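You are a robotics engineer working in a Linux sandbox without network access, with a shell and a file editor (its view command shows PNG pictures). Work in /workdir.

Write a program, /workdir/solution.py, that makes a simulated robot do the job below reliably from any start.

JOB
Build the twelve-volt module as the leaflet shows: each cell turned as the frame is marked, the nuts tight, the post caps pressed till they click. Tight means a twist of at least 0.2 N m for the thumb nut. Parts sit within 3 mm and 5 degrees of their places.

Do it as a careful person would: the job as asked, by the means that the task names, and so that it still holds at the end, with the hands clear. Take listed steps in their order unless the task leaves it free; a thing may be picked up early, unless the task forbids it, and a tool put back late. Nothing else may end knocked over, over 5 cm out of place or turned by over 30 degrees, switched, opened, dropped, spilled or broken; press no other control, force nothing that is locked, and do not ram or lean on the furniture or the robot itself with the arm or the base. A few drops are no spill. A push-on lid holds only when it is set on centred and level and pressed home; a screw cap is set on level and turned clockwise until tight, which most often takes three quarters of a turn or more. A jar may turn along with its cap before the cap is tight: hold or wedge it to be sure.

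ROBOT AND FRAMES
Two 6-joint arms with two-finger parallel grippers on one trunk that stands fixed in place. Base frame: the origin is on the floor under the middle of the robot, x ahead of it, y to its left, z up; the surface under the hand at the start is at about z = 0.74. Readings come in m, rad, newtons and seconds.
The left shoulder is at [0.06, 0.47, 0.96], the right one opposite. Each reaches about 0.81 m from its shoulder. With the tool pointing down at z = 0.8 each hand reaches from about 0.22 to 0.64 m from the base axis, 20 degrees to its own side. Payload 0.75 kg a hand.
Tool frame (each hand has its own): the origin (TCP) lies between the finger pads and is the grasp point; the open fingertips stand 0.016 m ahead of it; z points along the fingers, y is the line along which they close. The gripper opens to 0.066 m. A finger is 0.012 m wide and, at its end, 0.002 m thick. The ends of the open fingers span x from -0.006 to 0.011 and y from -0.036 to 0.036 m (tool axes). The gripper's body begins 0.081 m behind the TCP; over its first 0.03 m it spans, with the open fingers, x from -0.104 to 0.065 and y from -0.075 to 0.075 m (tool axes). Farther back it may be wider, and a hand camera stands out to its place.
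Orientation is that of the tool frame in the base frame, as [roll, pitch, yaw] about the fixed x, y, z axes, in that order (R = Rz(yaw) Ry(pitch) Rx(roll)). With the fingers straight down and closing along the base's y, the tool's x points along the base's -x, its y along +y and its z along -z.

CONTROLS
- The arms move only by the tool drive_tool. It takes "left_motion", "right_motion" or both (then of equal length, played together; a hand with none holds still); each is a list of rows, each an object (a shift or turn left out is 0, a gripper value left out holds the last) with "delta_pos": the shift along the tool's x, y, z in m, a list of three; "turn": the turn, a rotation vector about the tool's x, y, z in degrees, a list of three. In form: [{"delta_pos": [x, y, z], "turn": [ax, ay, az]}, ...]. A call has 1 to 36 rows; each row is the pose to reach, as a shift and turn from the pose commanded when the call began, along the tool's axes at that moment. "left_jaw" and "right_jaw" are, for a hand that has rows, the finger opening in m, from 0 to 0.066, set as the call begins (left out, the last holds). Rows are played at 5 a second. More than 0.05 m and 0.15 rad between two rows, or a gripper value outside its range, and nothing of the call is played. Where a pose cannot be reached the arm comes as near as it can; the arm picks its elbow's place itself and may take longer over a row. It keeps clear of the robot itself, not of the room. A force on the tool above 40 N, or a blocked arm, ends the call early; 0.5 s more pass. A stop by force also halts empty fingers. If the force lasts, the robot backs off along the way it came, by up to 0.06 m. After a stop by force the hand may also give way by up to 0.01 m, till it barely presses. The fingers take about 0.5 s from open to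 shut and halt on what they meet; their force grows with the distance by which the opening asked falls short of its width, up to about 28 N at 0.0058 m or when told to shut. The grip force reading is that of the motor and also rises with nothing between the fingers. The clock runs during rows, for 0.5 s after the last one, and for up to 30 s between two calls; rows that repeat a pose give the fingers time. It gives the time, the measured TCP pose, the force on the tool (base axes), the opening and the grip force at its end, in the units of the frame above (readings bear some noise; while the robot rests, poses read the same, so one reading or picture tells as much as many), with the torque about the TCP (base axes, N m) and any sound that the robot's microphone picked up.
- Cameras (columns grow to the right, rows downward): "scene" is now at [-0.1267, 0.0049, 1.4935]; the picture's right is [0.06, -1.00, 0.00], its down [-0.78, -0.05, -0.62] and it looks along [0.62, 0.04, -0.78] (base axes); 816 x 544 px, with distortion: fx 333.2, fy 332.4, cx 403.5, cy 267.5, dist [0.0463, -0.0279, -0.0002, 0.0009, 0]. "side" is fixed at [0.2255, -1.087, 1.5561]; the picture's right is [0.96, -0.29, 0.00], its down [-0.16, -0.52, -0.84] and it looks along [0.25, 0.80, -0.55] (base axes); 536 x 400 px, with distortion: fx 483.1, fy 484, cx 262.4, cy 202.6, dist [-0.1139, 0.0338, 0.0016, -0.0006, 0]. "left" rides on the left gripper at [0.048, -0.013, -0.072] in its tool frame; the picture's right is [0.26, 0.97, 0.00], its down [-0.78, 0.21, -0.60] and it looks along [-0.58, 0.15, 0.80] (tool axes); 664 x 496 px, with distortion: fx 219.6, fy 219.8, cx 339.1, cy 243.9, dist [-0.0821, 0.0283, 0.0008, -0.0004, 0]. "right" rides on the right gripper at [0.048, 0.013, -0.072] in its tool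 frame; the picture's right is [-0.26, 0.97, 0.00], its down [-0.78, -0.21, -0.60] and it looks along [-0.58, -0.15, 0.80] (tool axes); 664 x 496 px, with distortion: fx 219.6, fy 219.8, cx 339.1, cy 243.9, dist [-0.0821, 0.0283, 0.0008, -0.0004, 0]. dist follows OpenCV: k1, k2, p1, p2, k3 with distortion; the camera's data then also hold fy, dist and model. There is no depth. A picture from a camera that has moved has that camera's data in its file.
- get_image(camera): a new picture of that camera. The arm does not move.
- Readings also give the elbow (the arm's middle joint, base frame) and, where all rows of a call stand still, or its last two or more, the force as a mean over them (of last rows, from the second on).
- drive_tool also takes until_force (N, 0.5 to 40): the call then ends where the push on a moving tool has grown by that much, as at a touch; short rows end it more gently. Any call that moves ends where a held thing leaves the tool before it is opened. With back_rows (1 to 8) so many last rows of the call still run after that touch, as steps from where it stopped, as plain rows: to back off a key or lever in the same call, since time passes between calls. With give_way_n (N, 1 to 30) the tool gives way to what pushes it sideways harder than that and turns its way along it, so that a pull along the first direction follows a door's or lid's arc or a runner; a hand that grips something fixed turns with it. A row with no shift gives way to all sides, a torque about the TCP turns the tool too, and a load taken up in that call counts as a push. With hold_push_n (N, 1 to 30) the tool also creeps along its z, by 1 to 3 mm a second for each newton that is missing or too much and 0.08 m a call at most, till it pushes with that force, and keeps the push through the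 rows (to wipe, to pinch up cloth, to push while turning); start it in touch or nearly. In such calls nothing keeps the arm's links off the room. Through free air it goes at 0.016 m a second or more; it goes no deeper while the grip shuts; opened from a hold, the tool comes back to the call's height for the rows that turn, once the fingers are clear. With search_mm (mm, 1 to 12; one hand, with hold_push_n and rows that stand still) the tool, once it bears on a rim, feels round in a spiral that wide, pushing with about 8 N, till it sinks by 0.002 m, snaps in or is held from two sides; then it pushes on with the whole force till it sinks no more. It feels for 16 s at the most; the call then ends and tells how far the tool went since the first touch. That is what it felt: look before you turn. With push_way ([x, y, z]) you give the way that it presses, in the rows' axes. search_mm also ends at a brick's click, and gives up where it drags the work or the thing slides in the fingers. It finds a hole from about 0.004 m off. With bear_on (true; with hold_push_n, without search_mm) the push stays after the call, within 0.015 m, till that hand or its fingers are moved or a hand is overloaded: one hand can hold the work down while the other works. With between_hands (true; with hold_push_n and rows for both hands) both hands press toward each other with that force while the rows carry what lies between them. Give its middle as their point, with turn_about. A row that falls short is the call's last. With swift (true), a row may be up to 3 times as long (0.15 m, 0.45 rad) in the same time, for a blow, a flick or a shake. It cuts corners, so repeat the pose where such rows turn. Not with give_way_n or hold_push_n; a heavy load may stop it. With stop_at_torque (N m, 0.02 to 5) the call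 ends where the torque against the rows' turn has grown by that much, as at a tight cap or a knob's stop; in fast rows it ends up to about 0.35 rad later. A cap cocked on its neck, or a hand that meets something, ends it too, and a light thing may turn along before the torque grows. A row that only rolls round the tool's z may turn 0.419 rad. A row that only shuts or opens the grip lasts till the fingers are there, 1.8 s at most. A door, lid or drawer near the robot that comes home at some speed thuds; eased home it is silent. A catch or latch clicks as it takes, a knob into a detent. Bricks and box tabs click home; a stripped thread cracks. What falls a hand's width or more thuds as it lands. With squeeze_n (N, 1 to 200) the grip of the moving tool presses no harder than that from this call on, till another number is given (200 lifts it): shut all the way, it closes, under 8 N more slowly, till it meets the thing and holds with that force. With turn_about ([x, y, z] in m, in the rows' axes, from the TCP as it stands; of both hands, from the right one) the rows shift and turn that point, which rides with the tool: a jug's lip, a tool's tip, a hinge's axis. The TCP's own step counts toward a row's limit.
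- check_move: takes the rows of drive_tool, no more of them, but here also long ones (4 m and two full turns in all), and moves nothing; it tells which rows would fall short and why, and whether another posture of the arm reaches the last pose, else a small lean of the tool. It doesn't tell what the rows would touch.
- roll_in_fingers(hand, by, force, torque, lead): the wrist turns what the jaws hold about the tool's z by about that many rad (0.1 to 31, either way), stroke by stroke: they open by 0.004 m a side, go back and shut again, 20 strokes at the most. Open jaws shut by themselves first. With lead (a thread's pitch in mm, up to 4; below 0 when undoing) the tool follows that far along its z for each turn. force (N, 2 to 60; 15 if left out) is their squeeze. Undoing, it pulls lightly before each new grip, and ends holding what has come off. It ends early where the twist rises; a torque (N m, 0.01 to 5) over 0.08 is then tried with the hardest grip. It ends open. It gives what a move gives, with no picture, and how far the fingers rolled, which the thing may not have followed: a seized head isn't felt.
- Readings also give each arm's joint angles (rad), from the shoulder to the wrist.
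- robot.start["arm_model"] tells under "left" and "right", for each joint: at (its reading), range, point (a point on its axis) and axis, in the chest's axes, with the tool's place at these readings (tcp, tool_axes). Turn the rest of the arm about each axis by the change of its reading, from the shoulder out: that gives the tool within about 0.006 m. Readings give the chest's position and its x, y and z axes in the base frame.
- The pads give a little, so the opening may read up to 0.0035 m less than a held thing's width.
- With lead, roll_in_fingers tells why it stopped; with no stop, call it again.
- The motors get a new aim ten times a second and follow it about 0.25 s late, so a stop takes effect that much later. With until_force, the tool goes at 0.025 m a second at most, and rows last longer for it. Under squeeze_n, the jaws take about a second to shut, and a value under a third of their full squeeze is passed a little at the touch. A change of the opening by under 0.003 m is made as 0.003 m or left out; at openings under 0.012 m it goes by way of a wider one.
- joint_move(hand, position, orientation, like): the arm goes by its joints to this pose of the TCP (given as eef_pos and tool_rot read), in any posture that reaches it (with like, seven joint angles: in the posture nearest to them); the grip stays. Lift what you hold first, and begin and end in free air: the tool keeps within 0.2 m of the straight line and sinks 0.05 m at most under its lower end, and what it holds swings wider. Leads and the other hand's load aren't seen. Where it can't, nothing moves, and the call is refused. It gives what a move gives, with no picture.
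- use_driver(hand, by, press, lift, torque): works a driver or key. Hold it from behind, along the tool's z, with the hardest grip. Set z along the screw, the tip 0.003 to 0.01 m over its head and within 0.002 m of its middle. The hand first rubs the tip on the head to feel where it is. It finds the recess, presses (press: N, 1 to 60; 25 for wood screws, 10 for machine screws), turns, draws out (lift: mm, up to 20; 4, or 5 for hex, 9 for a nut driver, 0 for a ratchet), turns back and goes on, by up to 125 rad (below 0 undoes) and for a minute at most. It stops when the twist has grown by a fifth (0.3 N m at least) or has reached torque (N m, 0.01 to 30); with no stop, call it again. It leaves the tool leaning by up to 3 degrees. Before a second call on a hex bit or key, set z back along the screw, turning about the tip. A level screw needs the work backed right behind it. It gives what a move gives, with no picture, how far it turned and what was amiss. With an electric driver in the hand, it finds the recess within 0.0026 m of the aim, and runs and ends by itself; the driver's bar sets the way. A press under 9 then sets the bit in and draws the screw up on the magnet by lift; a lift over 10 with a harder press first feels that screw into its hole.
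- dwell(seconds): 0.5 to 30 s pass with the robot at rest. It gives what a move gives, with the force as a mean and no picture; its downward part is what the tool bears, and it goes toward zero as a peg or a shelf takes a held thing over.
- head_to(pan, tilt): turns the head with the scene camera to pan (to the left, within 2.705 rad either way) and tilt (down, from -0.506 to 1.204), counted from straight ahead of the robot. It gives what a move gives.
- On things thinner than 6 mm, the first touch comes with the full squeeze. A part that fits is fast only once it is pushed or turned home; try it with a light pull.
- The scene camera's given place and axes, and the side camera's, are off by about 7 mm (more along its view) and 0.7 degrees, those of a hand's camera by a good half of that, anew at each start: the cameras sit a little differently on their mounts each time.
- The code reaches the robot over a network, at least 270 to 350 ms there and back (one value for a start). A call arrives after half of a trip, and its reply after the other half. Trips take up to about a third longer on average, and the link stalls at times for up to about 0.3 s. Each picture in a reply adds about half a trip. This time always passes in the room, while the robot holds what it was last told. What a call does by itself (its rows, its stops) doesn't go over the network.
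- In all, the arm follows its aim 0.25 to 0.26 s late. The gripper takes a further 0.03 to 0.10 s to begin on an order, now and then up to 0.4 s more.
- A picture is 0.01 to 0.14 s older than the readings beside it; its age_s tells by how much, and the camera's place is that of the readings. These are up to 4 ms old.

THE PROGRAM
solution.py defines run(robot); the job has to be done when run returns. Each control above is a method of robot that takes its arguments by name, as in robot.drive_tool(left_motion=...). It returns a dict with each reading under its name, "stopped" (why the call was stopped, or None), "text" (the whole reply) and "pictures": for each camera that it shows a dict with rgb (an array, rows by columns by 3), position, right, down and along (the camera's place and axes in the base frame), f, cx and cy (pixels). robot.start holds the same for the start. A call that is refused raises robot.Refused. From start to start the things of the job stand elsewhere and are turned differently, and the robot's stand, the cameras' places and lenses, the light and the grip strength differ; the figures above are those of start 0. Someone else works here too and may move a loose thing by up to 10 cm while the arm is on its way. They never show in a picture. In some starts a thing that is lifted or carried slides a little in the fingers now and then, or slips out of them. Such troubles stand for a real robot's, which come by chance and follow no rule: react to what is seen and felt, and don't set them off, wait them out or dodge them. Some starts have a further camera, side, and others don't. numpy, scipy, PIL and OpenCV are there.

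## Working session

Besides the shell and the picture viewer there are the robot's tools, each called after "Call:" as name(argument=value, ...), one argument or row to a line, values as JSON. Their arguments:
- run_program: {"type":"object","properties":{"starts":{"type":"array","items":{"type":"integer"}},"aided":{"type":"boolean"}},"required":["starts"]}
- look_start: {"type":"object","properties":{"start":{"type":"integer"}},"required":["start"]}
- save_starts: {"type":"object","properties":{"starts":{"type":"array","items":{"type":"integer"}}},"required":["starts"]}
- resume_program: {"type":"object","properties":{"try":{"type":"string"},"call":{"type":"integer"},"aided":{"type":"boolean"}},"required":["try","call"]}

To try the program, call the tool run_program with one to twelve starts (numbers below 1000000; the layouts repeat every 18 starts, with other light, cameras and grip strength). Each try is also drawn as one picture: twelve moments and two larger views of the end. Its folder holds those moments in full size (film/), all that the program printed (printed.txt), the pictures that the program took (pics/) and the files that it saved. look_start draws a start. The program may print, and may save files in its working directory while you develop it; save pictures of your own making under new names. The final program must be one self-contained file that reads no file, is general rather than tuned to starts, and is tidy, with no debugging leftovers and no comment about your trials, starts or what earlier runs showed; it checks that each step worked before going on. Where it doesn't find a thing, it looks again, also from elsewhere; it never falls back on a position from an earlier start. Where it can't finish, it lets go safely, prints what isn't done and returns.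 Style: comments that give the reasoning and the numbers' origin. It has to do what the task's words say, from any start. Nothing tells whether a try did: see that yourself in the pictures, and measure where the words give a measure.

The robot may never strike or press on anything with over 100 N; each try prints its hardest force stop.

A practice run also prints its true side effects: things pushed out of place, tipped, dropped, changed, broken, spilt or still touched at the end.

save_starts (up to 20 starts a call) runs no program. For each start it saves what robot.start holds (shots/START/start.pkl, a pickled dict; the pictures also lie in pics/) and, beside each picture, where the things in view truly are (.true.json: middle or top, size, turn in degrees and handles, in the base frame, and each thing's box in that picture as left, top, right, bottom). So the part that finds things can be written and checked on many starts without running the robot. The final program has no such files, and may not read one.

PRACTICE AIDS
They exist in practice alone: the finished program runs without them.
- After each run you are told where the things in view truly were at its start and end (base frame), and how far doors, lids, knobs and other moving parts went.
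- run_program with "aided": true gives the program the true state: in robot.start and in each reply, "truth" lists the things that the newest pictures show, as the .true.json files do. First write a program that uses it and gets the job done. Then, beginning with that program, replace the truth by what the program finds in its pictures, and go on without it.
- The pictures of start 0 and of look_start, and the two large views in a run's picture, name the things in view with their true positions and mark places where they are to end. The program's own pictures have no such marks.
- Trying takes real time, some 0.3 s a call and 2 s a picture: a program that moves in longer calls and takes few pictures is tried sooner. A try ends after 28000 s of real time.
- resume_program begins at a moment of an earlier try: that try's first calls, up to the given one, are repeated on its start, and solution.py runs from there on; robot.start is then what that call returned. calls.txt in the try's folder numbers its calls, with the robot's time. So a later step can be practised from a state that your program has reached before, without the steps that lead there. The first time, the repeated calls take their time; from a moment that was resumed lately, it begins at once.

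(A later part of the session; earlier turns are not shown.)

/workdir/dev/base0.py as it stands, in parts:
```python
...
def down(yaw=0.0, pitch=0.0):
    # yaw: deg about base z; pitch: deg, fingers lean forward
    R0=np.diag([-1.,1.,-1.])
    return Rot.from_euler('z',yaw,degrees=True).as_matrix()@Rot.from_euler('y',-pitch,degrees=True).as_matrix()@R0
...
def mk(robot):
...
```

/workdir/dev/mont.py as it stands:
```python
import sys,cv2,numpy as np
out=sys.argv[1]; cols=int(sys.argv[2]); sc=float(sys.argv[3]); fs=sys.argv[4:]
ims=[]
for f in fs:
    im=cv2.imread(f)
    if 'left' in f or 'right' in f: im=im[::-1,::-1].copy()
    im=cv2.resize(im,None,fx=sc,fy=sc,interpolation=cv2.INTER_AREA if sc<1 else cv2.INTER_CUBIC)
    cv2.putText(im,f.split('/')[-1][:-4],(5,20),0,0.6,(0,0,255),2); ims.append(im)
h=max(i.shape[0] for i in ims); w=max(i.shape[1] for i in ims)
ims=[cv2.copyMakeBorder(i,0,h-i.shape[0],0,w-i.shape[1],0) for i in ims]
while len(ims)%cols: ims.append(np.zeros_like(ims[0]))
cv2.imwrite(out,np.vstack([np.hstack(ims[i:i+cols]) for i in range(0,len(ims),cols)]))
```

```bash
cd /workdir; cut -c1-150 runs/005*/printed.txt | sed 's/  */ /g' | head -95
```

```text
from [0, 0, 0.08] 5.8 dp [-0.5 2. 6.5] dq [ 3.1 -11.1 -3.2 1.1 3.7 2.8] F [1.8, 2.2, 3.4] [-0.14, 0.09, -0.01]
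 hold 7.7 dp [-0.8 1.5 4.8] dq [ 2.8 -10.5 1.7 1.3 -0.8 4.3] F [1.6, 1.7, 2.6] [-0.18, 0.09, 0.02]
 dwell 11.5 dp [-1. 1.1 3.7] dq [ 3. -9.1 3. -0.2 -1.1 5.1] F [0.7, 0.5, 3.1] [-0.14, 0.08, 0.05]
from [0, 0, -0.06] 14.0 dp [ -3.4 -2.2 -17.1] dq [ 1.4 32.2 3.5 0.4 0.3 3.2] F [-2.1, -0.6, -4.4] [0.1, -0.11, 0.01]
 hold 15.9 dp [ -3.3 -2.3 -15.6] dq [ 0.9 29.5 3.1 1.1 2.2 2.4] F [-1.1, -0.5, -4.8] [0.07, -0.12, -0.01]
 dwell 19.8 dp [ -2.2 -1.6 -13.9] dq [ 0.4 28.8 -1.9 1.1 3.8 1.9] F [0.3, 0.5, -4.3] [0.05, -0.08, -0.01]
from [0.03, 0.03, 0] 22.3 dp [ 0.4 1. -11.5] dq [ 0.5 35.7 -22.9 1. 13.7 1.1] F [10.2, 10.6, -0.3] [-0.16, 0.08, -0.01]
 hold 24.1 dp [ -0.4 0.1 -11.9] dq [ 0.3 32. -14.8 1. 9.3 0.9] F [10.5, 10.0, -1.4] [-0.18, 0.11, -0.03]
 dwell 27.9 dp [ -0.6 -0.2 -11.5] dq [ 0.2 30.3 -13.1 1. 9.4 0.8] F [8.2, 7.9, -1.6] [-0.12, 0.07, -0.04]
from [-0.05, -0.05, 0] 30.4 dp [-3.2 -2.6 0.2] dq [ 0.3 -16. 27.4 1.1 -13.8 2. ] F [-8.3, -9.5, -1.0] [0.09, -0.18, 0.05]
 hold 32.3 dp [-1.8 -1.3 0.6] dq [ 0.2 -9.9 15.4 1.1 -7.8 1.9] F [-8.8, -8.2, -0.1] [0.12, -0.16, 0.01]
 dwell 36.1 dp [-1.5 -0.8 0.9] dq [ 0.7 -9.7 13.8 0.6 -8.5 2.5] F [-5.2, -5.8, 0.2] [0.14, -0.11, 0.03]
from [0.05, -0.05, 0] 38.6 dp [ 0.6 -2.6 -6.1] dq [-5.9 13.3 -2. 3.6 4.3 -7.1] F [8.3, 7.5, 0.9] [-0.2, 0.14, 0.03]
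 hold 40.5 dp [-0.1 -2.4 -6.5] dq [-4.7 12.5 0.8 3.6 2.3 -5.9] F [6.8, 5.1, 0.1] [-0.06, 0.12, 0.03]
 dwell 44.3 dp [-0.5 -2.5 -6.5] dq [-4.3 11.3 3. 3.6 1.3 -5.4] F [4.4, 4.3, -0.6] [-0.08, 0.1, 0.03]
from [-0.05, 0.05, 0] 46.9 dp [-1.4 2.7 -2.6] dq [ 5.7 11.1 -10.5 0.2 6.6 7.6] F [5.6, 6.5, 1.6] [-0.11, 0.1, -0.04]
 hold 48.7 dp [-0.9 1.8 -2.8] dq [ 3.5 11.8 -10.9 0.7 8.3 5.3] F [5.2, 5.3, 1.0] [-0.11, 0.02, -0.02]
 dwell 52.5 dp [-1.1 1.3 -3.1] dq [ 3.1 10.4 -7.5 0.7 6.2 4.9] F [3.0, 3.4, 0.0] [-0.08, 0.07, 0.02]
joint 0
j0 1 53.6 dp [-0.1 0.4 -3.2] dq [ 1.2 11.3 -8.7 -1.3 7. 4.6] F [5.4, 5.2, -0.1] [-0.1, 0.11, 0.01]
j0 2 54.6 dp [ 0.7 -0.6 -3.1] dq [-3.4 9.7 -6.3 4. 4.9 1.3] F [4.4, 4.8, 1.5] [-0.19, 0.08, 0.03]
j0 3 55.6 dp [ 0.1 -0. -3.3] dq [-1.3 10. -6. 2.9 4.6 0.8] F [4.9, 5.4, 0.4] [-0.1, 0.19, 0.02]
j0 4 56.7 dp [ 1.1 -0.7 -3.3] dq [-1.9 10. -6. -1.8 3.7 4.7] F [5.6, 4.9, 0.9] [-0.09, 0.2, -0.03]
j0 5 57.7 dp [ 1.8 -1.4 -3.5] dq [-5.8 9.3 -4.1 3.5 1.2 2.1] F [5.5, 5.3, 1.3] [-0.17, 0.07, 0.03]
j0 6 58.8 dp [ 1.3 -0.7 -3.6] dq [-3.5 8.9 -3.1 1.9 -1.1 1.9] F [5.2, 6.4, 0.2] [-0.1, 0.2, -0.07]
j0 5 59.8 dp [-0.5 1. -3.7] dq [ 2.2 9.2 -3.3 -0.3 -0.7 0.3] F [-0.4, 1.6, -0.8] [0.1, -0.12, -0.05]
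j0 4 60.9 dp [-1.2 0.7 -3.8] dq [ 2.4 9.5 -3.4 0.7 3. -0.8] F [-1.6, -1.2, -0.8] [0.15, -0.16, -0.01]
j0 3 62.1 dp [-1.1 0.5 -3.5] dq [-0.2 8.7 -3.1 6.2 3.2 -2.1] F [3.1, 2.9, -0.7] [-0.05, 0.07, -0.04]
j0 2 63.2 dp [-1.9 1. -3.8] dq [ 3.8 8.7 -2. 0.7 2.4 -3.5] F [-0.9, -0.7, -0.2] [0.05, 0.05, -0.04]
j0 1 64.4 dp [-0.9 0.5 -3.6] dq [-0.4 9.5 -4. 6.2 3.4 -3.3] F [1.0, 1.8, 0.4] [-0.11, 0.13, 0.01]
j0 0 65.5 dp [-2.2 1.7 -3.7] dq [ 5.2 9.3 -3.5 0.7 3.3 -0. ] F [2.1, 2.6, 0.2] [0.0, 0.12, 0.02]
j0 -1 66.6 dp [-1.3 0.7 -3.3] dq [ 2.4 9.3 -4.8 0.9 5.6 -0.9] F [3.5, 4.1, 0.5] [-0.17, 0.13, 0.03]
j0 -2 67.6 dp [-1.4 0.8 -3.4] dq [ 2.3 9.3 -4.5 2. 5. -0.4] F [-4.6, -4.3, -1.2] [0.11, -0.26, 0.03]
j0 -3 68.7 dp [-1.7 1. -3. ] dq [ 3.5 8.7 -4.8 0.9 6.2 -1.8] F [-0.3, -0.7, 0.1] [-0.05, 0.17, 0.02]
j0 -2 69.7 dp [ 0.1 -0.7 -3.1] dq [-1.5 8.7 -4.4 0.7 4.9 3.3] F [-0.5, -0.6, 0.7] [-0.08, 0.09, 0.03]
j0 -1 70.8 dp [ 1.1 -1.3 -2.9] dq [-3.7 9.4 -6.4 0.7 6.1 4.1] F [1.7, 2.0, 0.2] [-0.14, 0.1, -0.02]
j0 0 71.8 dp [ 1.4 -1.4 -3.1] dq [-4.9 8.4 -3.9 2.4 2.1 1.4] F [-4.5, -4.0, -0.6] [0.1, -0.18, 0.04]
joint 1
j1 1 72.9 dp [1.5 0.2 1.1] dq [-2.1 0.6 -5.1 0.7 1.4 1.7] F [2.8, 1.3, 1.3] [-0.19, 0.08, -0.05]
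j1 2 74.0 dp [2. 0.8 4.9] dq [-1.8 -6.6 -5.6 0.7 1.3 2. ] F [-1.3, -2.6, 1.3] [-0.07, 0.02, 0.02]
j1 3 75.0 dp [1.6 0.2 4.3] dq [-3. -5.1 -6.3 3. 5.2 -1. ] F [-5.2, -6.3, -0.6] [0.13, -0.13, 0.02]
j1 4 76.4 dp [2.1 1.2 4.9] dq [-1.8 -7. -5.2 1.3 -0.5 1.8] F [-3.3, -3.1, 0.1] [0.13, -0.16, 0.0]
j1 5 77.5 dp [2.2 1.4 6.2] dq [-1.3 -9.2 -5.9 0.8 0.7 2.3] F [0.0, -0.2, 3.1] [-0.1, 0.15, 0.02]
j1 6 78.5 dp [2.3 1.3 5.6] dq [-1.6 -8.5 -5. 0.9 -0.7 1.9] F [-1.8, -1.6, 2.0] [-0.06, 0.0, 0.02]
j1 5 79.5 dp [0.6 0. 1.2] dq [-1.4 0.5 -5.2 1.7 5.6 1.9] F [-4.6, -4.1, 0.7] [0.13, -0.17, 0.01]
j1 4 80.6 dp [ 0.1 -0.4 -2.8] dq [-1.2 7.6 -3.7 1.2 3. 2.2] F [-3.5, -2.7, -2.0] [-0.07, -0.05, -0.01]
j1 3 81.7 dp [-0.6 -0.9 -6.7] dq [-1.8 16.3 -5.1 3.7 5.3 0.9] F [0.5, 0.9, -0.8] [-0.13, 0.07, 0.0]
j1 2 82.7 dp [ -1.3 -1.3 -10.5] dq [-0.6 24.1 -5.5 1.6 6.3 0.7] F [1.1, -0.1, -2.5] [-0.03, 0.08, -0.01]
j1 1 83.8 dp [ -1.9 -1.3 -14. ] dq [-0.5 30.5 -4.4 3.2 4.4 2.4] F [0.4, 0.9, -2.7] [0.02, -0.1, -0.03]
j1 0 84.8 dp [ -2.1 -1.8 -17. ] dq [-0.9 37.9 -7. 3.2 7.6 2. ] F [0.7, 0.5, -5.0] [0.16, -0.07, 0.0]
j1 -1 85.8 dp [ -0.7 -0.4 -13.7] dq [-0.8 31.9 -8.1 3.3 3. 1.1] F [8.8, 8.2, -1.2] [-0.1, 0.2, 0.03]
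j1 -2 86.8 dp [ -1. -0.7 -14.6] dq [-0.9 33.3 -7.4 3. 3.8 1.2] F [3.8, 4.2, -3.3] [0.02, 0.02, -0.02]
j1 -3 87.9 dp [ -1.1 -1.1 -16. ] dq [-1.2 35.3 -6.3 2.7 3.6 -0. ] F [2.6, 2.0, -3.8] [0.18, -0.12, -0.05]
j1 -2 89.0 dp [ 0. -0.3 -11.4] dq [-0.9 26.9 -7.3 0.9 1.4 0.9] F [3.6, 3.5, -2.8] [0.16, -0.08, -0.01]
j1 -1 90.0 dp [ 0.4 0.1 -7.3] dq [-0.7 18.5 -7. 0.9 1.4 1. ] F [4.0, 4.6, -1.6] [-0.1, 0.03, 0.01]
j1 0 91.0 dp [ 0.3 0.2 -3. ] dq [-1.2 10.7 -8.4 2.9 6.2 -0.2] F [-5.3, -4.7, -1.3] [0.09, -0.21, 0.0]
joint 2
j2 1 92.1 dp [ 1.9 1.8 -1.7] dq [ -1. 10.1 -11.7 2.4 0.3 0.2] F [5.2, 5.2, 1.6] [-0.21, 0.15, 0.05]
j2 2 93.1 dp [2.8 2.6 0.4] dq [ -0.7 10. -19.2 1.5 5.2 0.8] F [4.5, 4.1, 0.9] [0.06, -0.1, 0.01]
j2 3 94.2 dp [ 1.3 1.3 -2.1] dq [-0.2 9.3 -9.2 0.5 0.6 1.6] F [6.9, 5.3, 1.8] [-0.12, 0.08, 0.01]
j2 4 95.2 dp [ 2. 2.1 -0.3] dq [ -0.6 9.8 -16.1 2.3 5.8 -0.5] F [3.4, 2.6, 0.1] [0.05, -0.13, 0.0]
j2 5 96.3 dp [ 1.4 1.4 -2.4] dq [-0.6 10.3 -9.9 1.6 0.5 0.7] F [6.3, 6.2, 1.1] [-0.17, 0.14, -0.03]
j2 6 97.3 dp [ 1.7 2. -1.5] dq [ 0.2 9.4 -11.5 0.9 0.3 1.6] F [2.4, 2.2, 0.8] [0.12, -0.16, 0.03]
j2 5 98.3 dp [-0.5 -0.5 -3.8] dq [-0.8 9.4 -2.9 1.9 3.7 0.3] F [-3.7, -4.3, -1.9] [0.15, -0.18, -0.02]
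j2 4 99.4 dp [-2. -1.7 -5.7] dq [-1. 9.1 4.8 3.5 1.8 1.6] F [-6.8, -6.3, -2.1] [0.06, -0.15, 0.0]
j2 3 100.5 dp [-1.9 -1.6 -5.9] dq [-0.1 9.2 4.7 1.1 1. 1.3] F [-5.8, -5.6, -2.9] [0.08, -0.06, 0.0]
j2 2 101.7 dp [-1.1 -1.6 -4.7] dq [-1.2 9.4 0.1 1. 5.2 0.4] F [-6.9, -6.1, -1.3] [0.03, -0.04, 0.01]
j2 1 102.8 dp [-1.5 -2. -5.6] dq [-0.7 9.9 2.6 -0.5 4.4 1.4] F [-5.4, -5.6, -2.1] [-0.05, 0.12, 0.02]
j2 0 103.8 dp [-1.4 -1.6 -4.7] dq [-0.5 9.6 -0.3 0.5 7.1 1.3] F [-4.7, -5.1, -1.4] [-0.11, 0.07, 0.03]
j2 -1 104.9 dp [-1.7 -1.8 -5. ] dq [-0.7 9.7 0.4 1. 8. 1. ] F [-5.8, -6.5, -1.2] [-0.09, 0.18, 0.03]
j2 -2 105.9 dp [-0.5 -0.4 -3.3] dq [-1. 10.2 -6.6 2.9 8.6 0.1] F [-7.7, -7.1, -2.1] [0.0, -0.11, -0.02]
j2 -3 107.0 dp [-0.7 -0.2 -3.1] dq [-0.6 8.7 -4.7 3.6 6.7 2.3] F [-8.2, -7.0, -3.3] [0.11, -0.17, -0.02]
j2 -2 108.1 dp [ 1.4 1.8 -2. ] dq [ -0.5 11. -12.4 3.1 2.2 1.5] F [5.8, 4.8, 0.7] [-0.15, 0.07, -0.01]
j2 -1 109.2 dp [2.3 2.2 0. ] dq [ -1. 9.8 -17.4 2.3 5.7 1.3] F [-0.2, 0.2, 0.7] [0.09, -0.2, 0.02]
j2 0 110.2 dp [ 1.6 1.6 -0.9] dq [ -0.7 10. -14.6 2.1 6.1 1.6] F [5.0, 5.0, 2.3] [-0.14, 0.1, 0.01]
joint 3
j3 1 111.3 dp [ 2.5 0.3 -1.4] dq [ -0.8 9.6 -12.1 -5.9 4. 1.6] F [1.8, 1.1, 0.1] [0.01, -0.05, 0.02]
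j3 2 112.3 dp [ 1.7 0.9 -1.6] dq [ -0.7 9.4 -11. -0.8 3. -0.5] F [2.1, 3.2, 1.2] [-0.1, -0.01, 0.02]
j3 3 113.3 dp [ 1.1 1.3 -1.7] dq [ -0.9 9.6 -11.2 3.4 4.2 -3.4] F [4.3, 4.1, 1.2] [-0.1, 0.02, 0.04]
j3 4 114.4 dp [ 2. 0.2 -1.8] dq [ -0.7 9.5 -10.6 -4.6 3.8 -3.3] F [2.7, 2.0, 0.6] [-0.07, 0.01, 0.03]
j3 5 115.5 dp [ 1.4 0.9 -1.9] dq [ -0.9 9.9 -10.6 0.5 3.3 -2.4] F [2.4, 3.1, 0.7] [-0.11, 0.04, 0.05]
j3 6 116.5 dp [ 2.4 -0.2 -2.1] dq [ -0.9 11.1 -12.4 -7. 5.7 -1.5] F [2.2, 1.9, 1.0] [0.03, -0.05, 0.06]
j3 5 117.6 dp [ 1.2 0.9 -2. ] dq [ -0.8 10.8 -11.9 1. 5.5 -1.4] F [-1.4, -1.0, -0.8] [0.06, -0.17, 0.04]
j3 4 118.7 dp [ 1. 0.7 -2.2] dq [ -0.1 10.1 -10.1 -0.7 4.7 2.2] F [2.7, 2.5, -0.4] [0.0, -0.05, 0.01]
j3 3 119.9 dp [ 1.1 0.8 -2.1] dq [ -0.9 9.8 -10.1 1.7 4.3 2.1] F [-1.5, -1.7, -1.2] [0.09, -0.04, 0.02]
j3 2 121.0 dp [ 1. 1. -1.8] dq [ 0.2 9.5 -10.3 -0.3 4.2 4.3] F [-2.8, -4.0, -1.7] [0.15, -0.16, 0.04]
j3 1 122.1 dp [ 1. 1.3 -2. ] dq [ -0.2 9.8 -10.3 2.1 3.2 1.6] F [-1.1, -2.0, 0.0] [0.13, -0.05, -0.01]
j3 0 123.1 dp [ 0.8 0.9 -2. ] dq [-0.8 8.9 -8.8 2.7 3.3 1.3] F [2.0, 2.2, 0.1] [0.01, 0.06, -0.05]
j3 -1 124.3 dp [ 1. 0.8 -2.1] dq [-0.2 9.8 -9.9 -0.2 4.2 4.4] F [2.6, 1.7, 0.6] [-0.12, 0.12, 0.0]
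j3 -2 125.4 dp [ 0.7 0.9 -2.3] dq [ 0.3 9.2 -8.1 0.1 2.7 3.3] F [-0.8, -1.0, -0.4] [0.07, -0.01, -0.04]
j3 -3 126.4 dp [ 0.8 1.4 -2.1] dq [ -1.3 10.9 -12.2 6. 5.6 0.3] F [-0.2, -0.9, 0.3] [0.0, 0.06, -0.06]
j3 -2 127.5 dp [ 1.7 0.6 -2. ] dq [ -0.2 9.7 -10.1 -3.5 2.9 1. ] F [0.4, 1.1, 0.4] [-0.03, -0.02, 0.05]
j3 -1 128.5 dp [ 1.1 1.2 -2. ] dq [ 0.2 10.9 -12.2 -0.3 5.3 -0.2] F [-1.2, -1.0, -1.1] [0.11, -0.2, 0.05]
j3 0 129.6 dp [ 0.3 1.5 -2. ] dq [-0.1 9.5 -9.7 4.9 4.2 -3.7] F [-0.9, 0.5, -0.3] [-0.02, -0.08, 0.02]
joint 4
```

```bash
cd /workdir; cat dev/base0.py > solution.py; cat >> solution.py <<'E'
def run(robot):
    L,R,go=mk(robot)
    R.go([0.35,-0.45,1.05],down(0))
    for p,yaw,pitch in [([.47,.08,.92],-20,0),([.49,.06,.86],-30,10),([.48,.06,.83],-45,10),([.53,.10,.86],-90,10),([.52,.09,.83],-90,10),([.56,.14,.85],-110,10),([.45,.05,.83],0,0),([.50,.2,.95],0,0),
        ([.55,.28,.90],-8,0),([.57,.277,.87],-8,0),([.57,.277,.86],-8,20),([.57,.25,.87],80,0),([.53,.24,.90],0,0),([.50,.20,.84],20,20),([.55,.2,.9],0,10),([.63,.205,.89],12,25),([.65,.208,.875],12,35),([.66,.39,.90],16,20),([.70,.403,.88],16,35),([.58,.30,.92],0,0),([.40,.116,.85],0,0),([.40,.116,.785],0,0),([.37,.116,.77],0,20),([.39,.047,.80],0,0),([.39,.047,.78],0,0),([.35,.45,1.05],0,0)]:
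        go(L,p,yaw,pitch)
    for p,yaw,pitch in [([.47,-.12,.9],40,0),([.49,-.08,.84],50,10),([.50,-.2,.83],0,0),([.522,-.218,.785],0,0),([.50,-.218,.775],0,30),([.522,-.268,.78],-60,0),([.44,-.364,.82],19,0),([.438,-.364,.775],19,0),([.42,-.37,.765],19,35),([.438,-.364,.775],109,0),([.438,-.364,.775],-71,0),([.438,-.364,.80],-71,-30),([.35,-.45,1.05],0,0)]:
        go(R,p,yaw,pitch)
    robot.get_image(camera='scene')
    r=robot.head_to(pan=0,tilt=0.85); robot.get_image(camera='scene')
E
```

```text
(no output)
```

Call:
run_program(
  starts=[0],
  aided=true,
)

```text
start 0: the program ran to its end; ended at 120 s after 82 calls; force stops 0; side effects: none; picture: runs/006_start0/film.png
truly, at the start (base frame, m): module frame middle [0.538, 0.013, 0.762], turned -97.0 degrees; red-post cell middle [0.657, 0.208, 0.793], turned -78.0 degrees; two-stud cell middle [0.573, 0.277, 0.79], turned 82.0 degrees; two-stud cell middle [0.585, 0.367, 0.79], turned -96.0 degrees; black-post cell middle [0.719, 0.408, 0.793], turned -74.0 degrees; sleeved copper link middle [0.649, -0.275, 0.747], turned -112.0 degrees; sleeved copper link middle [0.625, -0.39, 0.747], turned -76.0 degrees; sleeved copper link middle [0.438, -0.364, 0.747], turned -71.0 degrees; thumb nut middle [0.522, -0.168, 0.753], turned -89.0 degrees; thumb nut middle [0.522, -0.218, 0.753], turned -89.0 degrees; thumb nut middle [0.523, -0.268, 0.753], turned -89.0 degrees; thumb nut middle [0.574, -0.168, 0.753], turned -89.0 degrees; thumb nut middle [0.574, -0.218, 0.753], turned -89.0 degrees; thumb nut middle [0.575, -0.268, 0.753], turned -89.0 degrees; red post cap middle [0.403, 0.116, 0.753], turned -88.0 degrees; black post cap middle [0.39, 0.047, 0.753], turned -106.0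 degrees
truly, at the end (base frame, m): module frame middle [0.538, 0.013, 0.762], turned -97.0 degrees; red-post cell middle [0.657, 0.208, 0.793], turned -78.0 degrees; two-stud cell middle [0.573, 0.277, 0.79], turned 82.0 degrees; two-stud cell middle [0.585, 0.367, 0.79], turned -96.0 degrees; black-post cell middle [0.719, 0.408, 0.793], turned -74.0 degrees; sleeved copper link middle [0.649, -0.275, 0.747], turned -112.0 degrees; sleeved copper link middle [0.625, -0.39, 0.747], turned -76.0 degrees; sleeved copper link middle [0.438, -0.364, 0.747], turned -71.0 degrees; thumb nut middle [0.52, -0.17, 0.753], turned -91.0 degrees; thumb nut middle [0.52, -0.22, 0.753], turned -91.0 degrees; thumb nut middle [0.506, -0.284, 0.756], turned -56.0 degrees; thumb nut middle [0.572, -0.171, 0.753], turned -91.0 degrees; thumb nut middle [0.572, -0.221, 0.753], turned -91.0 degrees; thumb nut middle [0.571, -0.271, 0.753], turned -91.0 degrees; red post cap middle [0.403, 0.116, 0.753], turned -88.0 degrees; black post cap middle [0.389, 0.047, 0.753], turned -111.0 degrees
.3475, 0.4482, 1.0403] [-3.129, -0.026, -3.14] F [0.8, -1.3, -5.3] [0.07, -0.27, 0.02] 0.066 None 73.1
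    [([0.538, 0.013, 0.762], -97.0, 0)]
right [ 0.47 -0.12  0.9 ] w 0.557 [0.4718, -0.1195, 0.9013] [3.138, -0.002, -2.452] F [-13.0, -10.2, -2.7] [0.18, -0.08, -0.04] 0.066 None 76.8
    [([0.538, 0.013, 0.762], -97.0, 0)]
right [ 0.49 -0.08  0.84] w 0.552 [0.4942, -0.0785, 0.8471] [3.14, 0.185, -2.274] F [2.0, 1.1, 3.8] [-0.21, 0.11, -0.01] 0.066 None 78.9
    [([0.538, 0.013, 0.762], -97.0, 0)]
right [ 0.5  -0.2   0.83] w 0.521 [0.4983, -0.1985, 0.8158] [-3.138, -0.023, -3.133] F [9.8, 6.4, -3.2] [0.1, -0.2, 0.05] 0.066 None 82.1
    [([0.538, 0.013, 0.762], -97.0, 0)]
right [ 0.522 -0.218  0.785] w 0.527 [0.5174, -0.2172, 0.7882] [3.136, -0.009, -3.14] F [-11.1, -6.5, 3.1] [-0.15, 0.15, 0.02] 0.066 None 84.2
    [([0.538, 0.013, 0.762], -97.0, 0)]
right [ 0.5   -0.218  0.775] w 0.423 [0.4981, -0.2186, 0.7632] [-3.131, 0.505, 3.138] F [7.0, 6.4, -6.4] [-0.19, 0.06, -0.06] 0.066 None 87.0
    [([0.538, 0.013, 0.762], -97.0, 0)]
right [ 0.522 -0.268  0.78 ] w 0.505 [0.5199, -0.2648, 0.7812] [3.138, -0.009, 2.105] F [-11.2, -4.7, 2.0] [-0.02, -0.22, 0.06] 0.066 None 90.5
    [([0.538, 0.013, 0.762], -97.0, 0)]
right [ 0.44  -0.364  0.82 ] w 0.399 [0.4383, -0.3596, 0.8115] [3.13, -0.018, -2.811] F [6.1, 2.2, -3.6] [0.04, -0.2, 0.02] 0.066 None 94.5
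    [([0.538, 0.013, 0.762], -97.0, 0)]
right [ 0.438 -0.364  0.775] w 0.393 [0.4412, -0.3595, 0.7798] [3.131, 0.012, -2.812] F [2.7, 0.8, 3.3] [-0.1, 0.23, 0.0] 0.066 None 96.6
    [([0.538, 0.013, 0.762], -97.0, 0)]
right [ 0.42  -0.37   0.765] w 0.261 [0.4239, -0.3639, 0.7619] [3.126, 0.387, -2.808] F [7.8, 2.9, -5.4] [0.0, 0.19, 0.07] 0.066 None 98.8
    [([0.538, 0.013, 0.762], -97.0, 0)]
right [ 0.438 -0.364  0.775] w 0.393 [0.4433, -0.3592, 0.7755] [2.939, 0.014, -1.251] F [-9.6, -3.0, 2.3] [0.09, -0.21, -0.07] 0.066 None 103.1
    [([0.538, 0.013, 0.762], -97.0, 0)]
right [ 0.438 -0.364  0.775] w 0.393 [0.4439, -0.3584, 0.775] [-2.936, -0.012, 1.908] F [-8.9, -2.8, 1.0] [0.04, -0.16, 0.04] 0.066 None 109.9
    [([0.538, 0.013, 0.762], -97.0, 0)]
right [ 0.438 -0.364  0.8  ] w 0.411 [0.449, -0.3565, 0.7999] [-2.906, -0.524, 1.784] F [-9.4, 0.1, 1.9] [-0.14, -0.19, -0.03] 0.066 None 112.7
    [([0.538, 0.013, 0.762], -97.0, 0)]
right [ 0.35 -0.45  1.05] w 0.410 [0.4141, -0.4287, 1.0552] [-3.086, -0.223, 3.134] F [1.5, 0.5, -4.3] [0.01, -0.08, -0.02] 0.066 None 116.6
    [([0.538, 0.013, 0.762], -97.0, 0)]
```

```bash
cd /workdir; P=$(ls -d runs/006*)/pics; grep skip $P/../printed.txt; python3 dev/mont.py pics/m.png 3 0.8 $(ls $P/*_left.png | sed -n 2,13p); python3 dev/mont.py pics/m2.png 3 0.8 $(ls $P/*_left.png | sed -n 14,25p);  python3 dev/mont.py pics/m3.png 3 0.8 $(ls $P/*_right.png | sed -n 2,13p)
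```

```text
(no output)
```

View /workdir/pics/m.png

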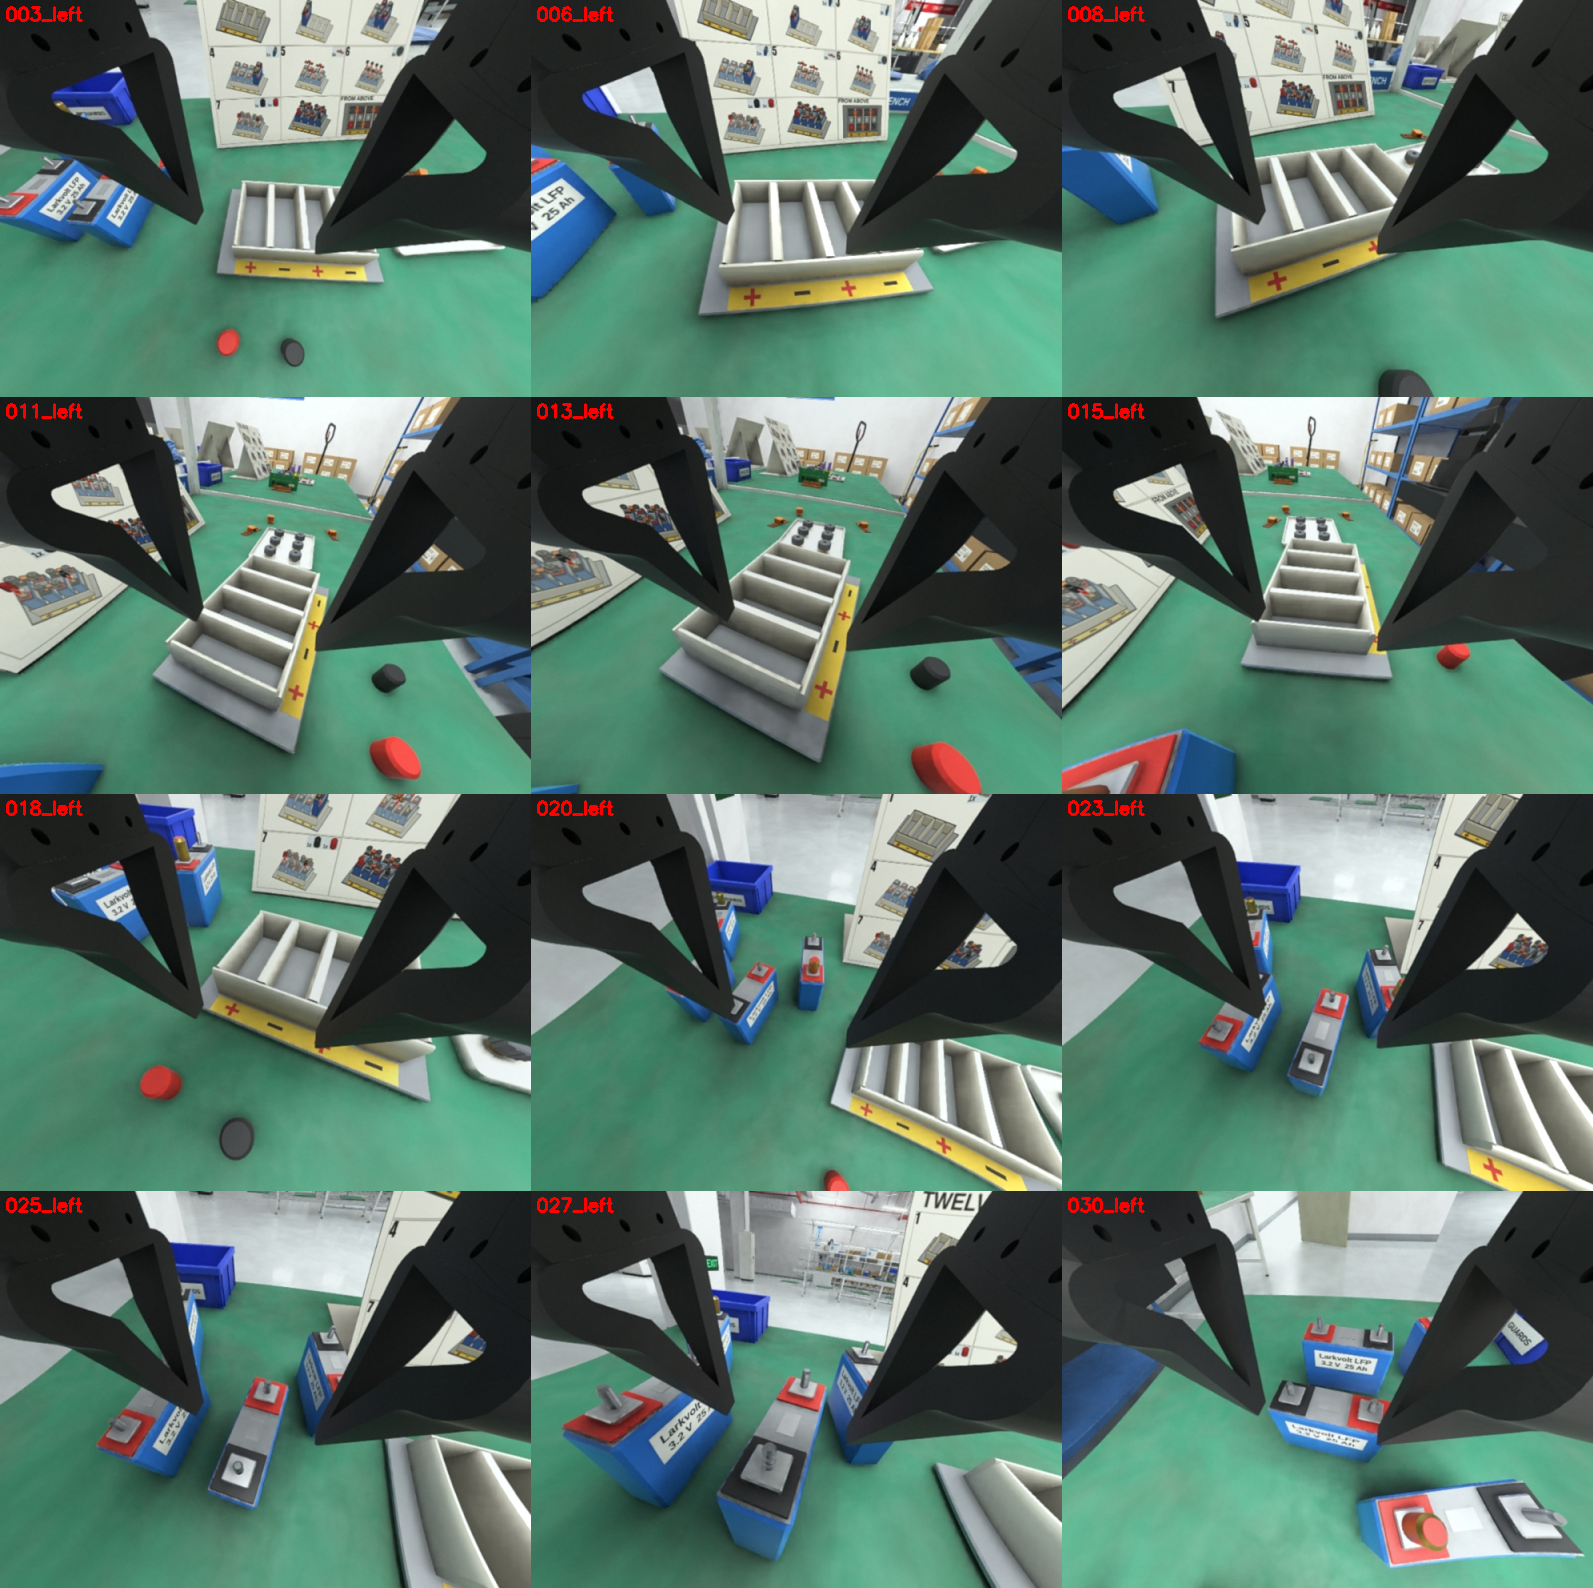

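View /workdir/pics/m2.png

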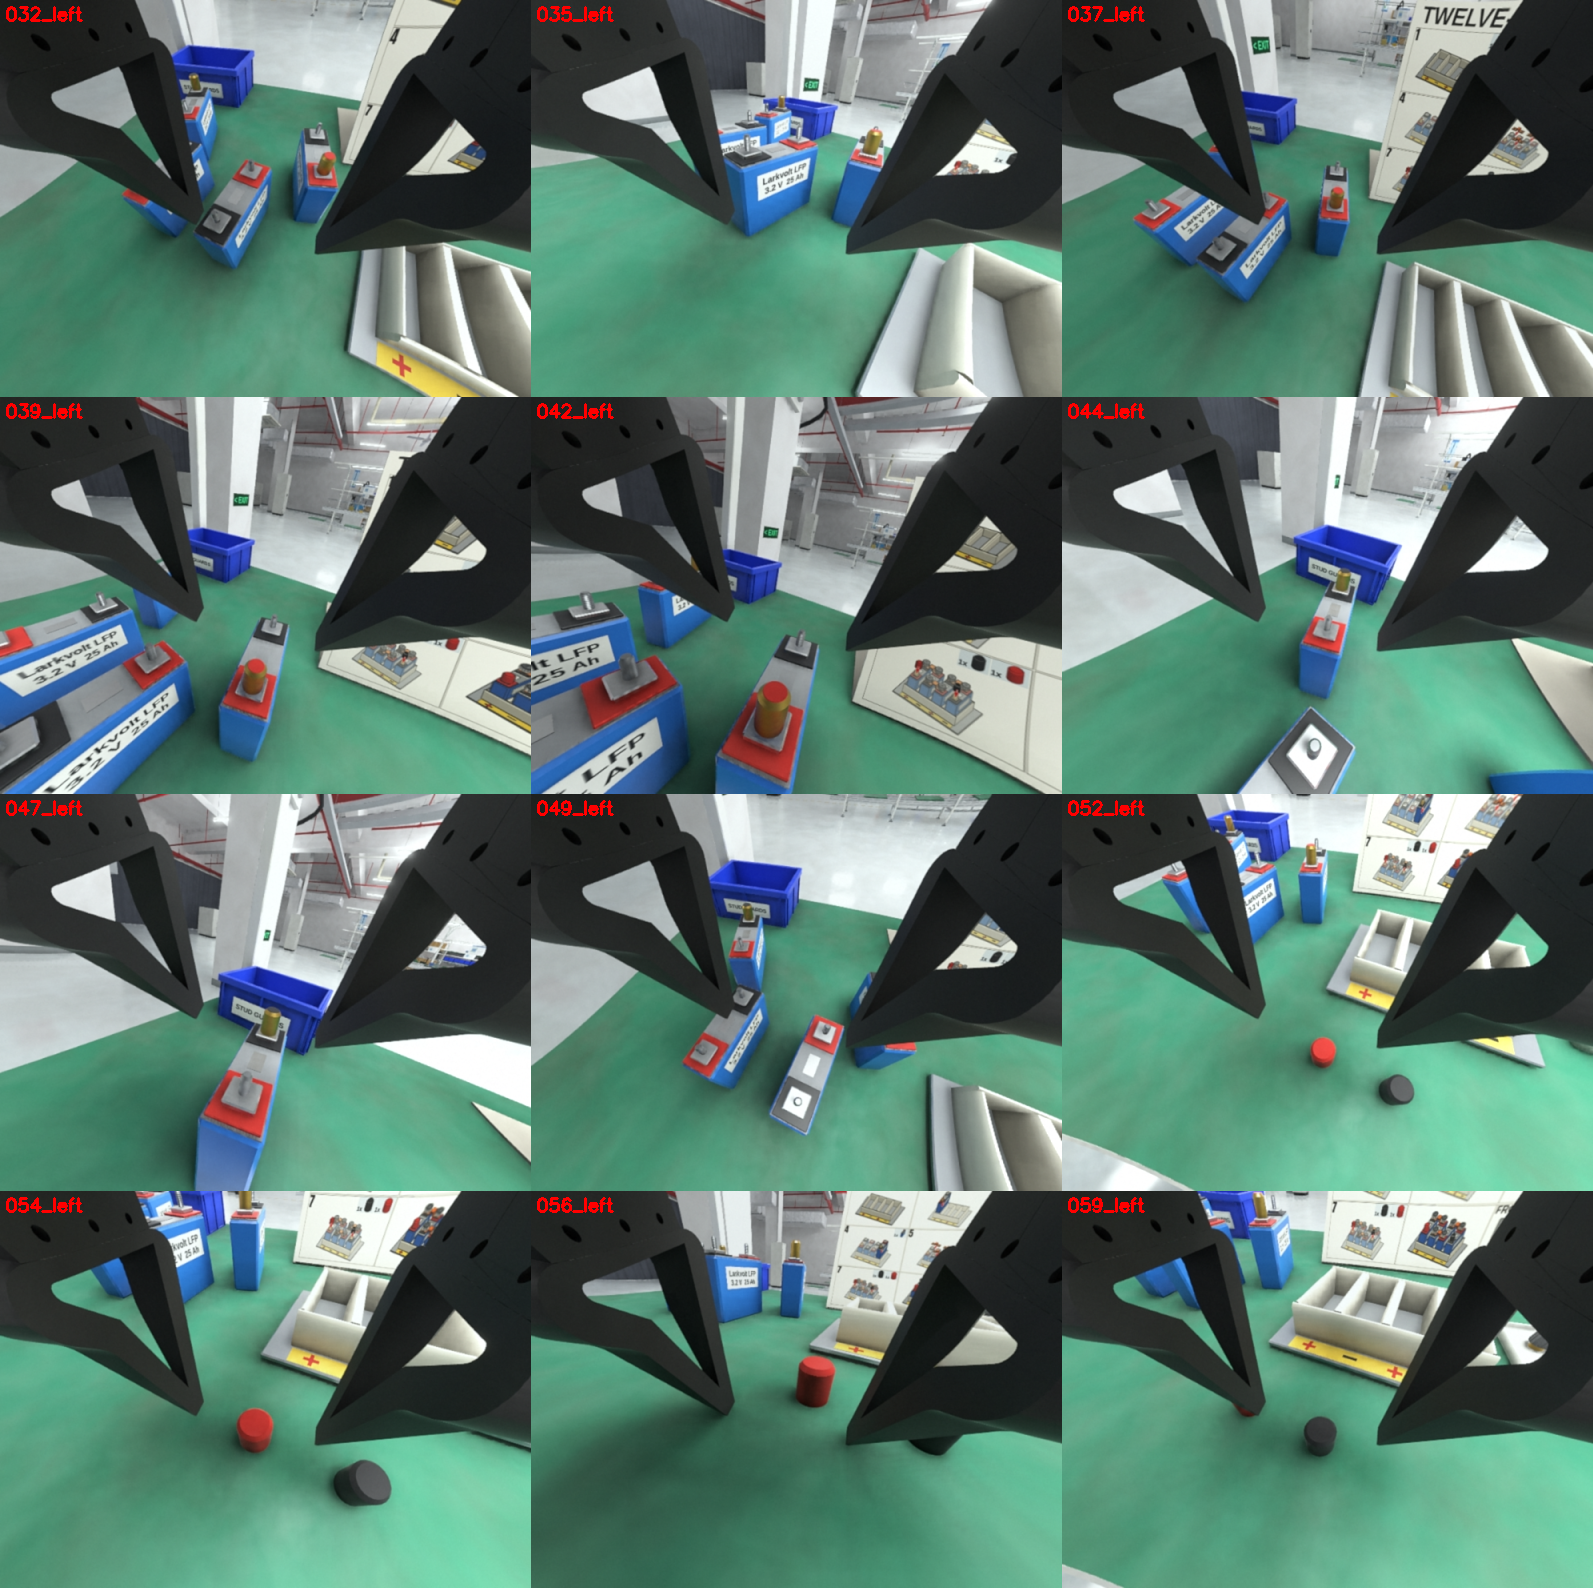

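View /workdir/pics/m3.png

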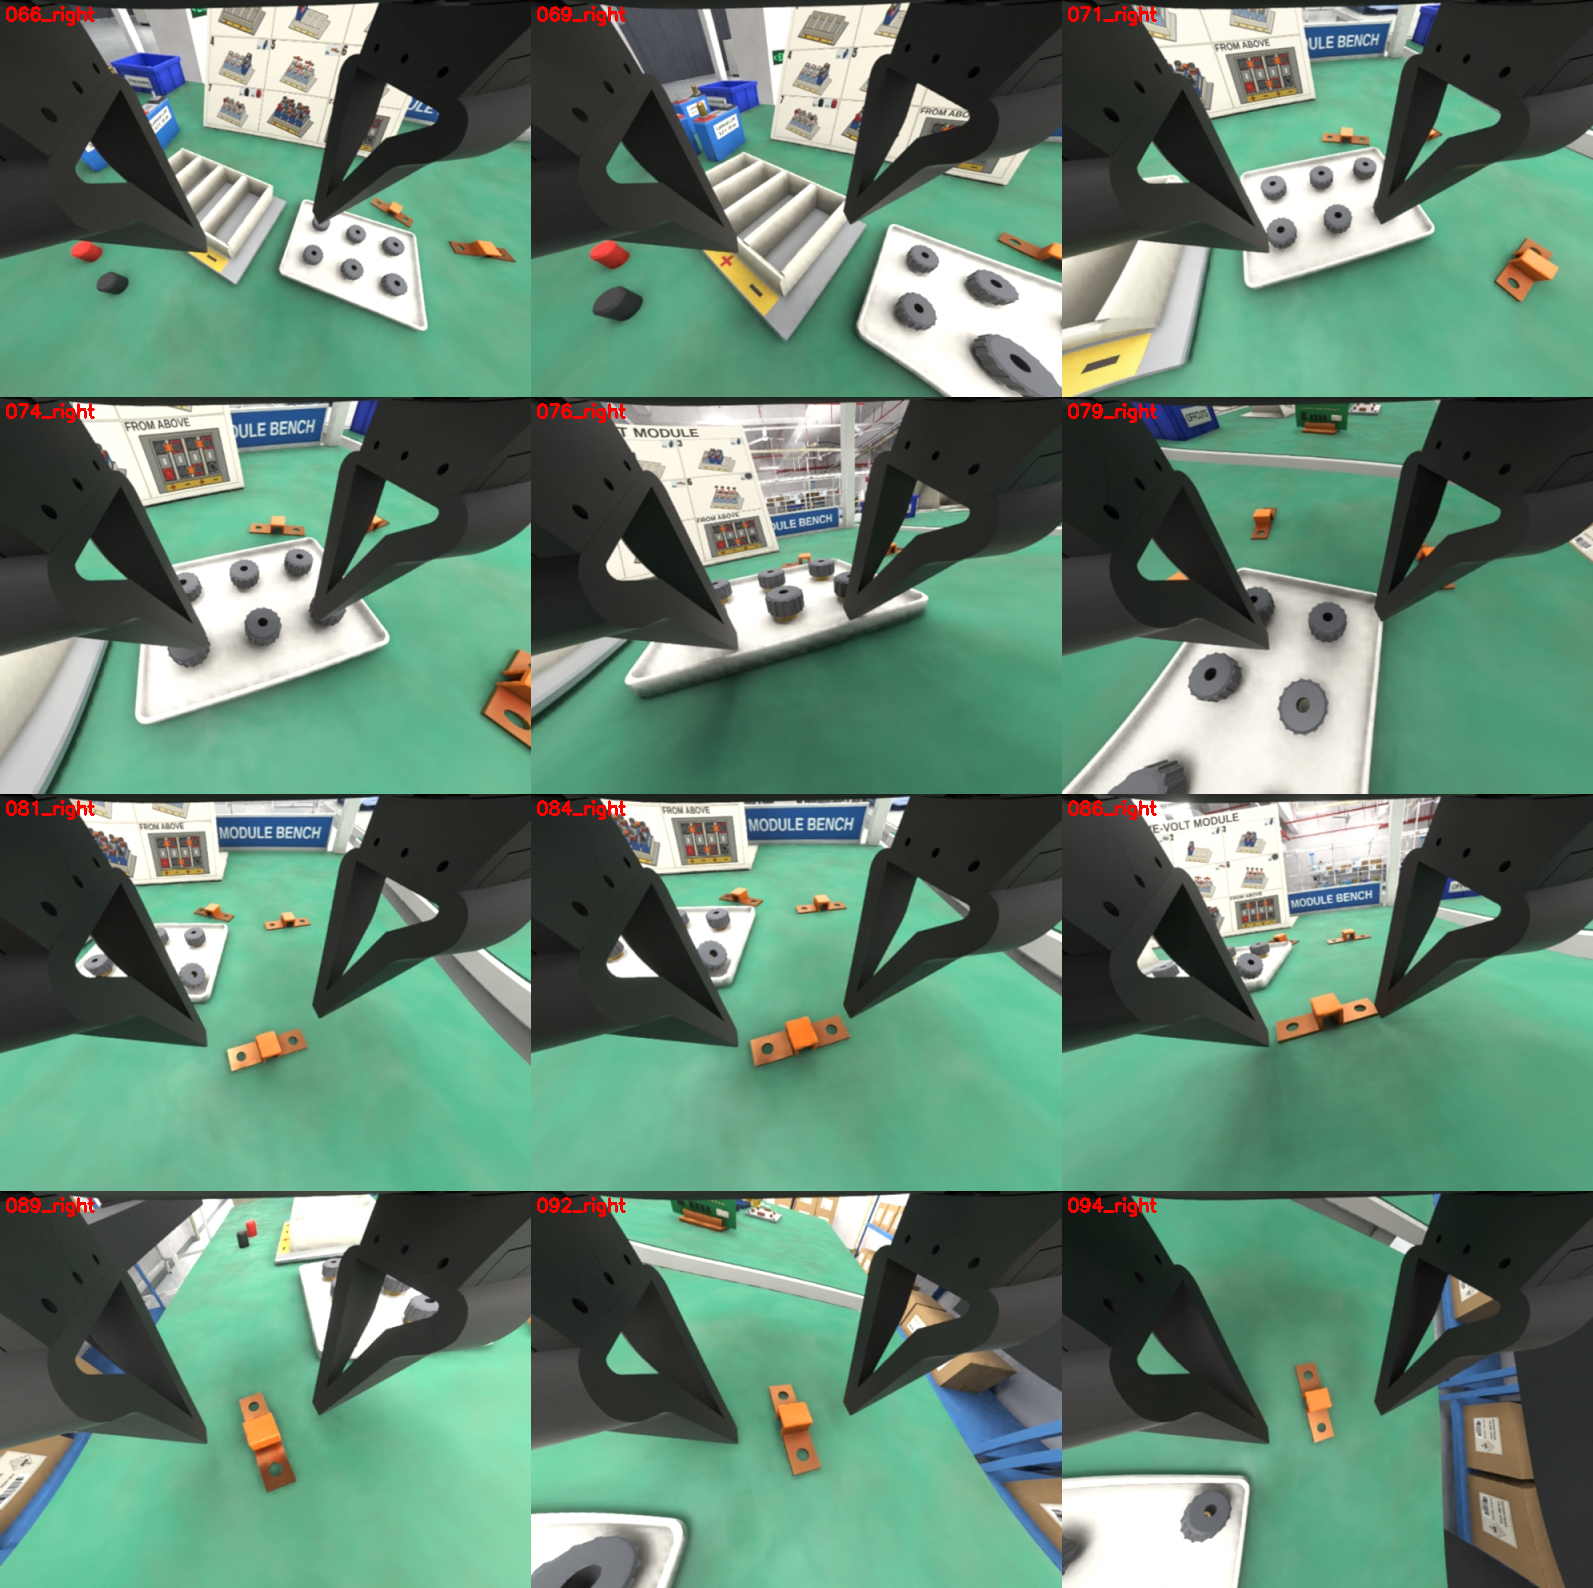

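```bash
cd /workdir; cat > dev/util.py <<'E'
import json,cv2,numpy as np,glob
np.set_printoptions(precision=4,suppress=True,linewidth=180)
def load(f):
    f=f[:-4] if f.endswith('.png') else f
    d=json.load(open(f+'.json')); d={k:(np.array(v) if isinstance(v,list) else v) for k,v in d.items()}
    d['rgb']=cv2.imread(f+'.png')[...,::-1].copy(); return d
def crop(im,x0,y0,x1,y1,s,grid=20,flip=False):
    c=cv2.resize(np.ascontiguousarray(im[y0:y1,x0:x1,::-1]),None,fx=s,fy=s,interpolation=cv2.INTER_CUBIC)
    if grid:
        for x in range(-(-x0//grid)*grid,x1,grid):
            X=int((x-x0+.5)*s); cv2.line(c,(X,0),(X,8),(0,0,255),1); cv2.putText(c,str(x),(X-12,20),0,0.4,(0,0,255),1)
            for y in range(-(-y0//grid)*grid,y1,grid): cv2.circle(c,(X,int((y-y0+.5)*s)),1,(0,0,255),-1)
        for y in range(-(-y0//grid)*grid,y1,grid):
            Y=int((y-y0+.5)*s); cv2.putText(c,str(y),(0,Y+4),0,0.4,(0,0,255),1)
    return c
def tile(ims,cols):
    h=max(i.shape[0] for i in ims); w=max(i.shape[1] for i in ims)
    ims=[cv2.copyMakeBorder(i,0,h-i.shape[0],0,w-i.shape[1],0) for i in ims]
    while len(ims)%cols: ims.append(np.zeros_like(ims[0]))
    return np.vstack([np.hstack(ims[i:i+cols]) for i in range(0,len(ims),cols)])
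E
python3 -c "
import sys; sys.path.insert(0,'dev')
from util import *
P='runs/006_start0/pics/'
a=crop(load(P+'006_left')['rgb'],150,90,470,290,4)
b=crop(load(P+'013_left')['rgb'],240,30,520,330,4)
cv2.imwrite('pics/m.png',a); cv2.imwrite('pics/m2.png',b)
"
```

```text
(no output)
```

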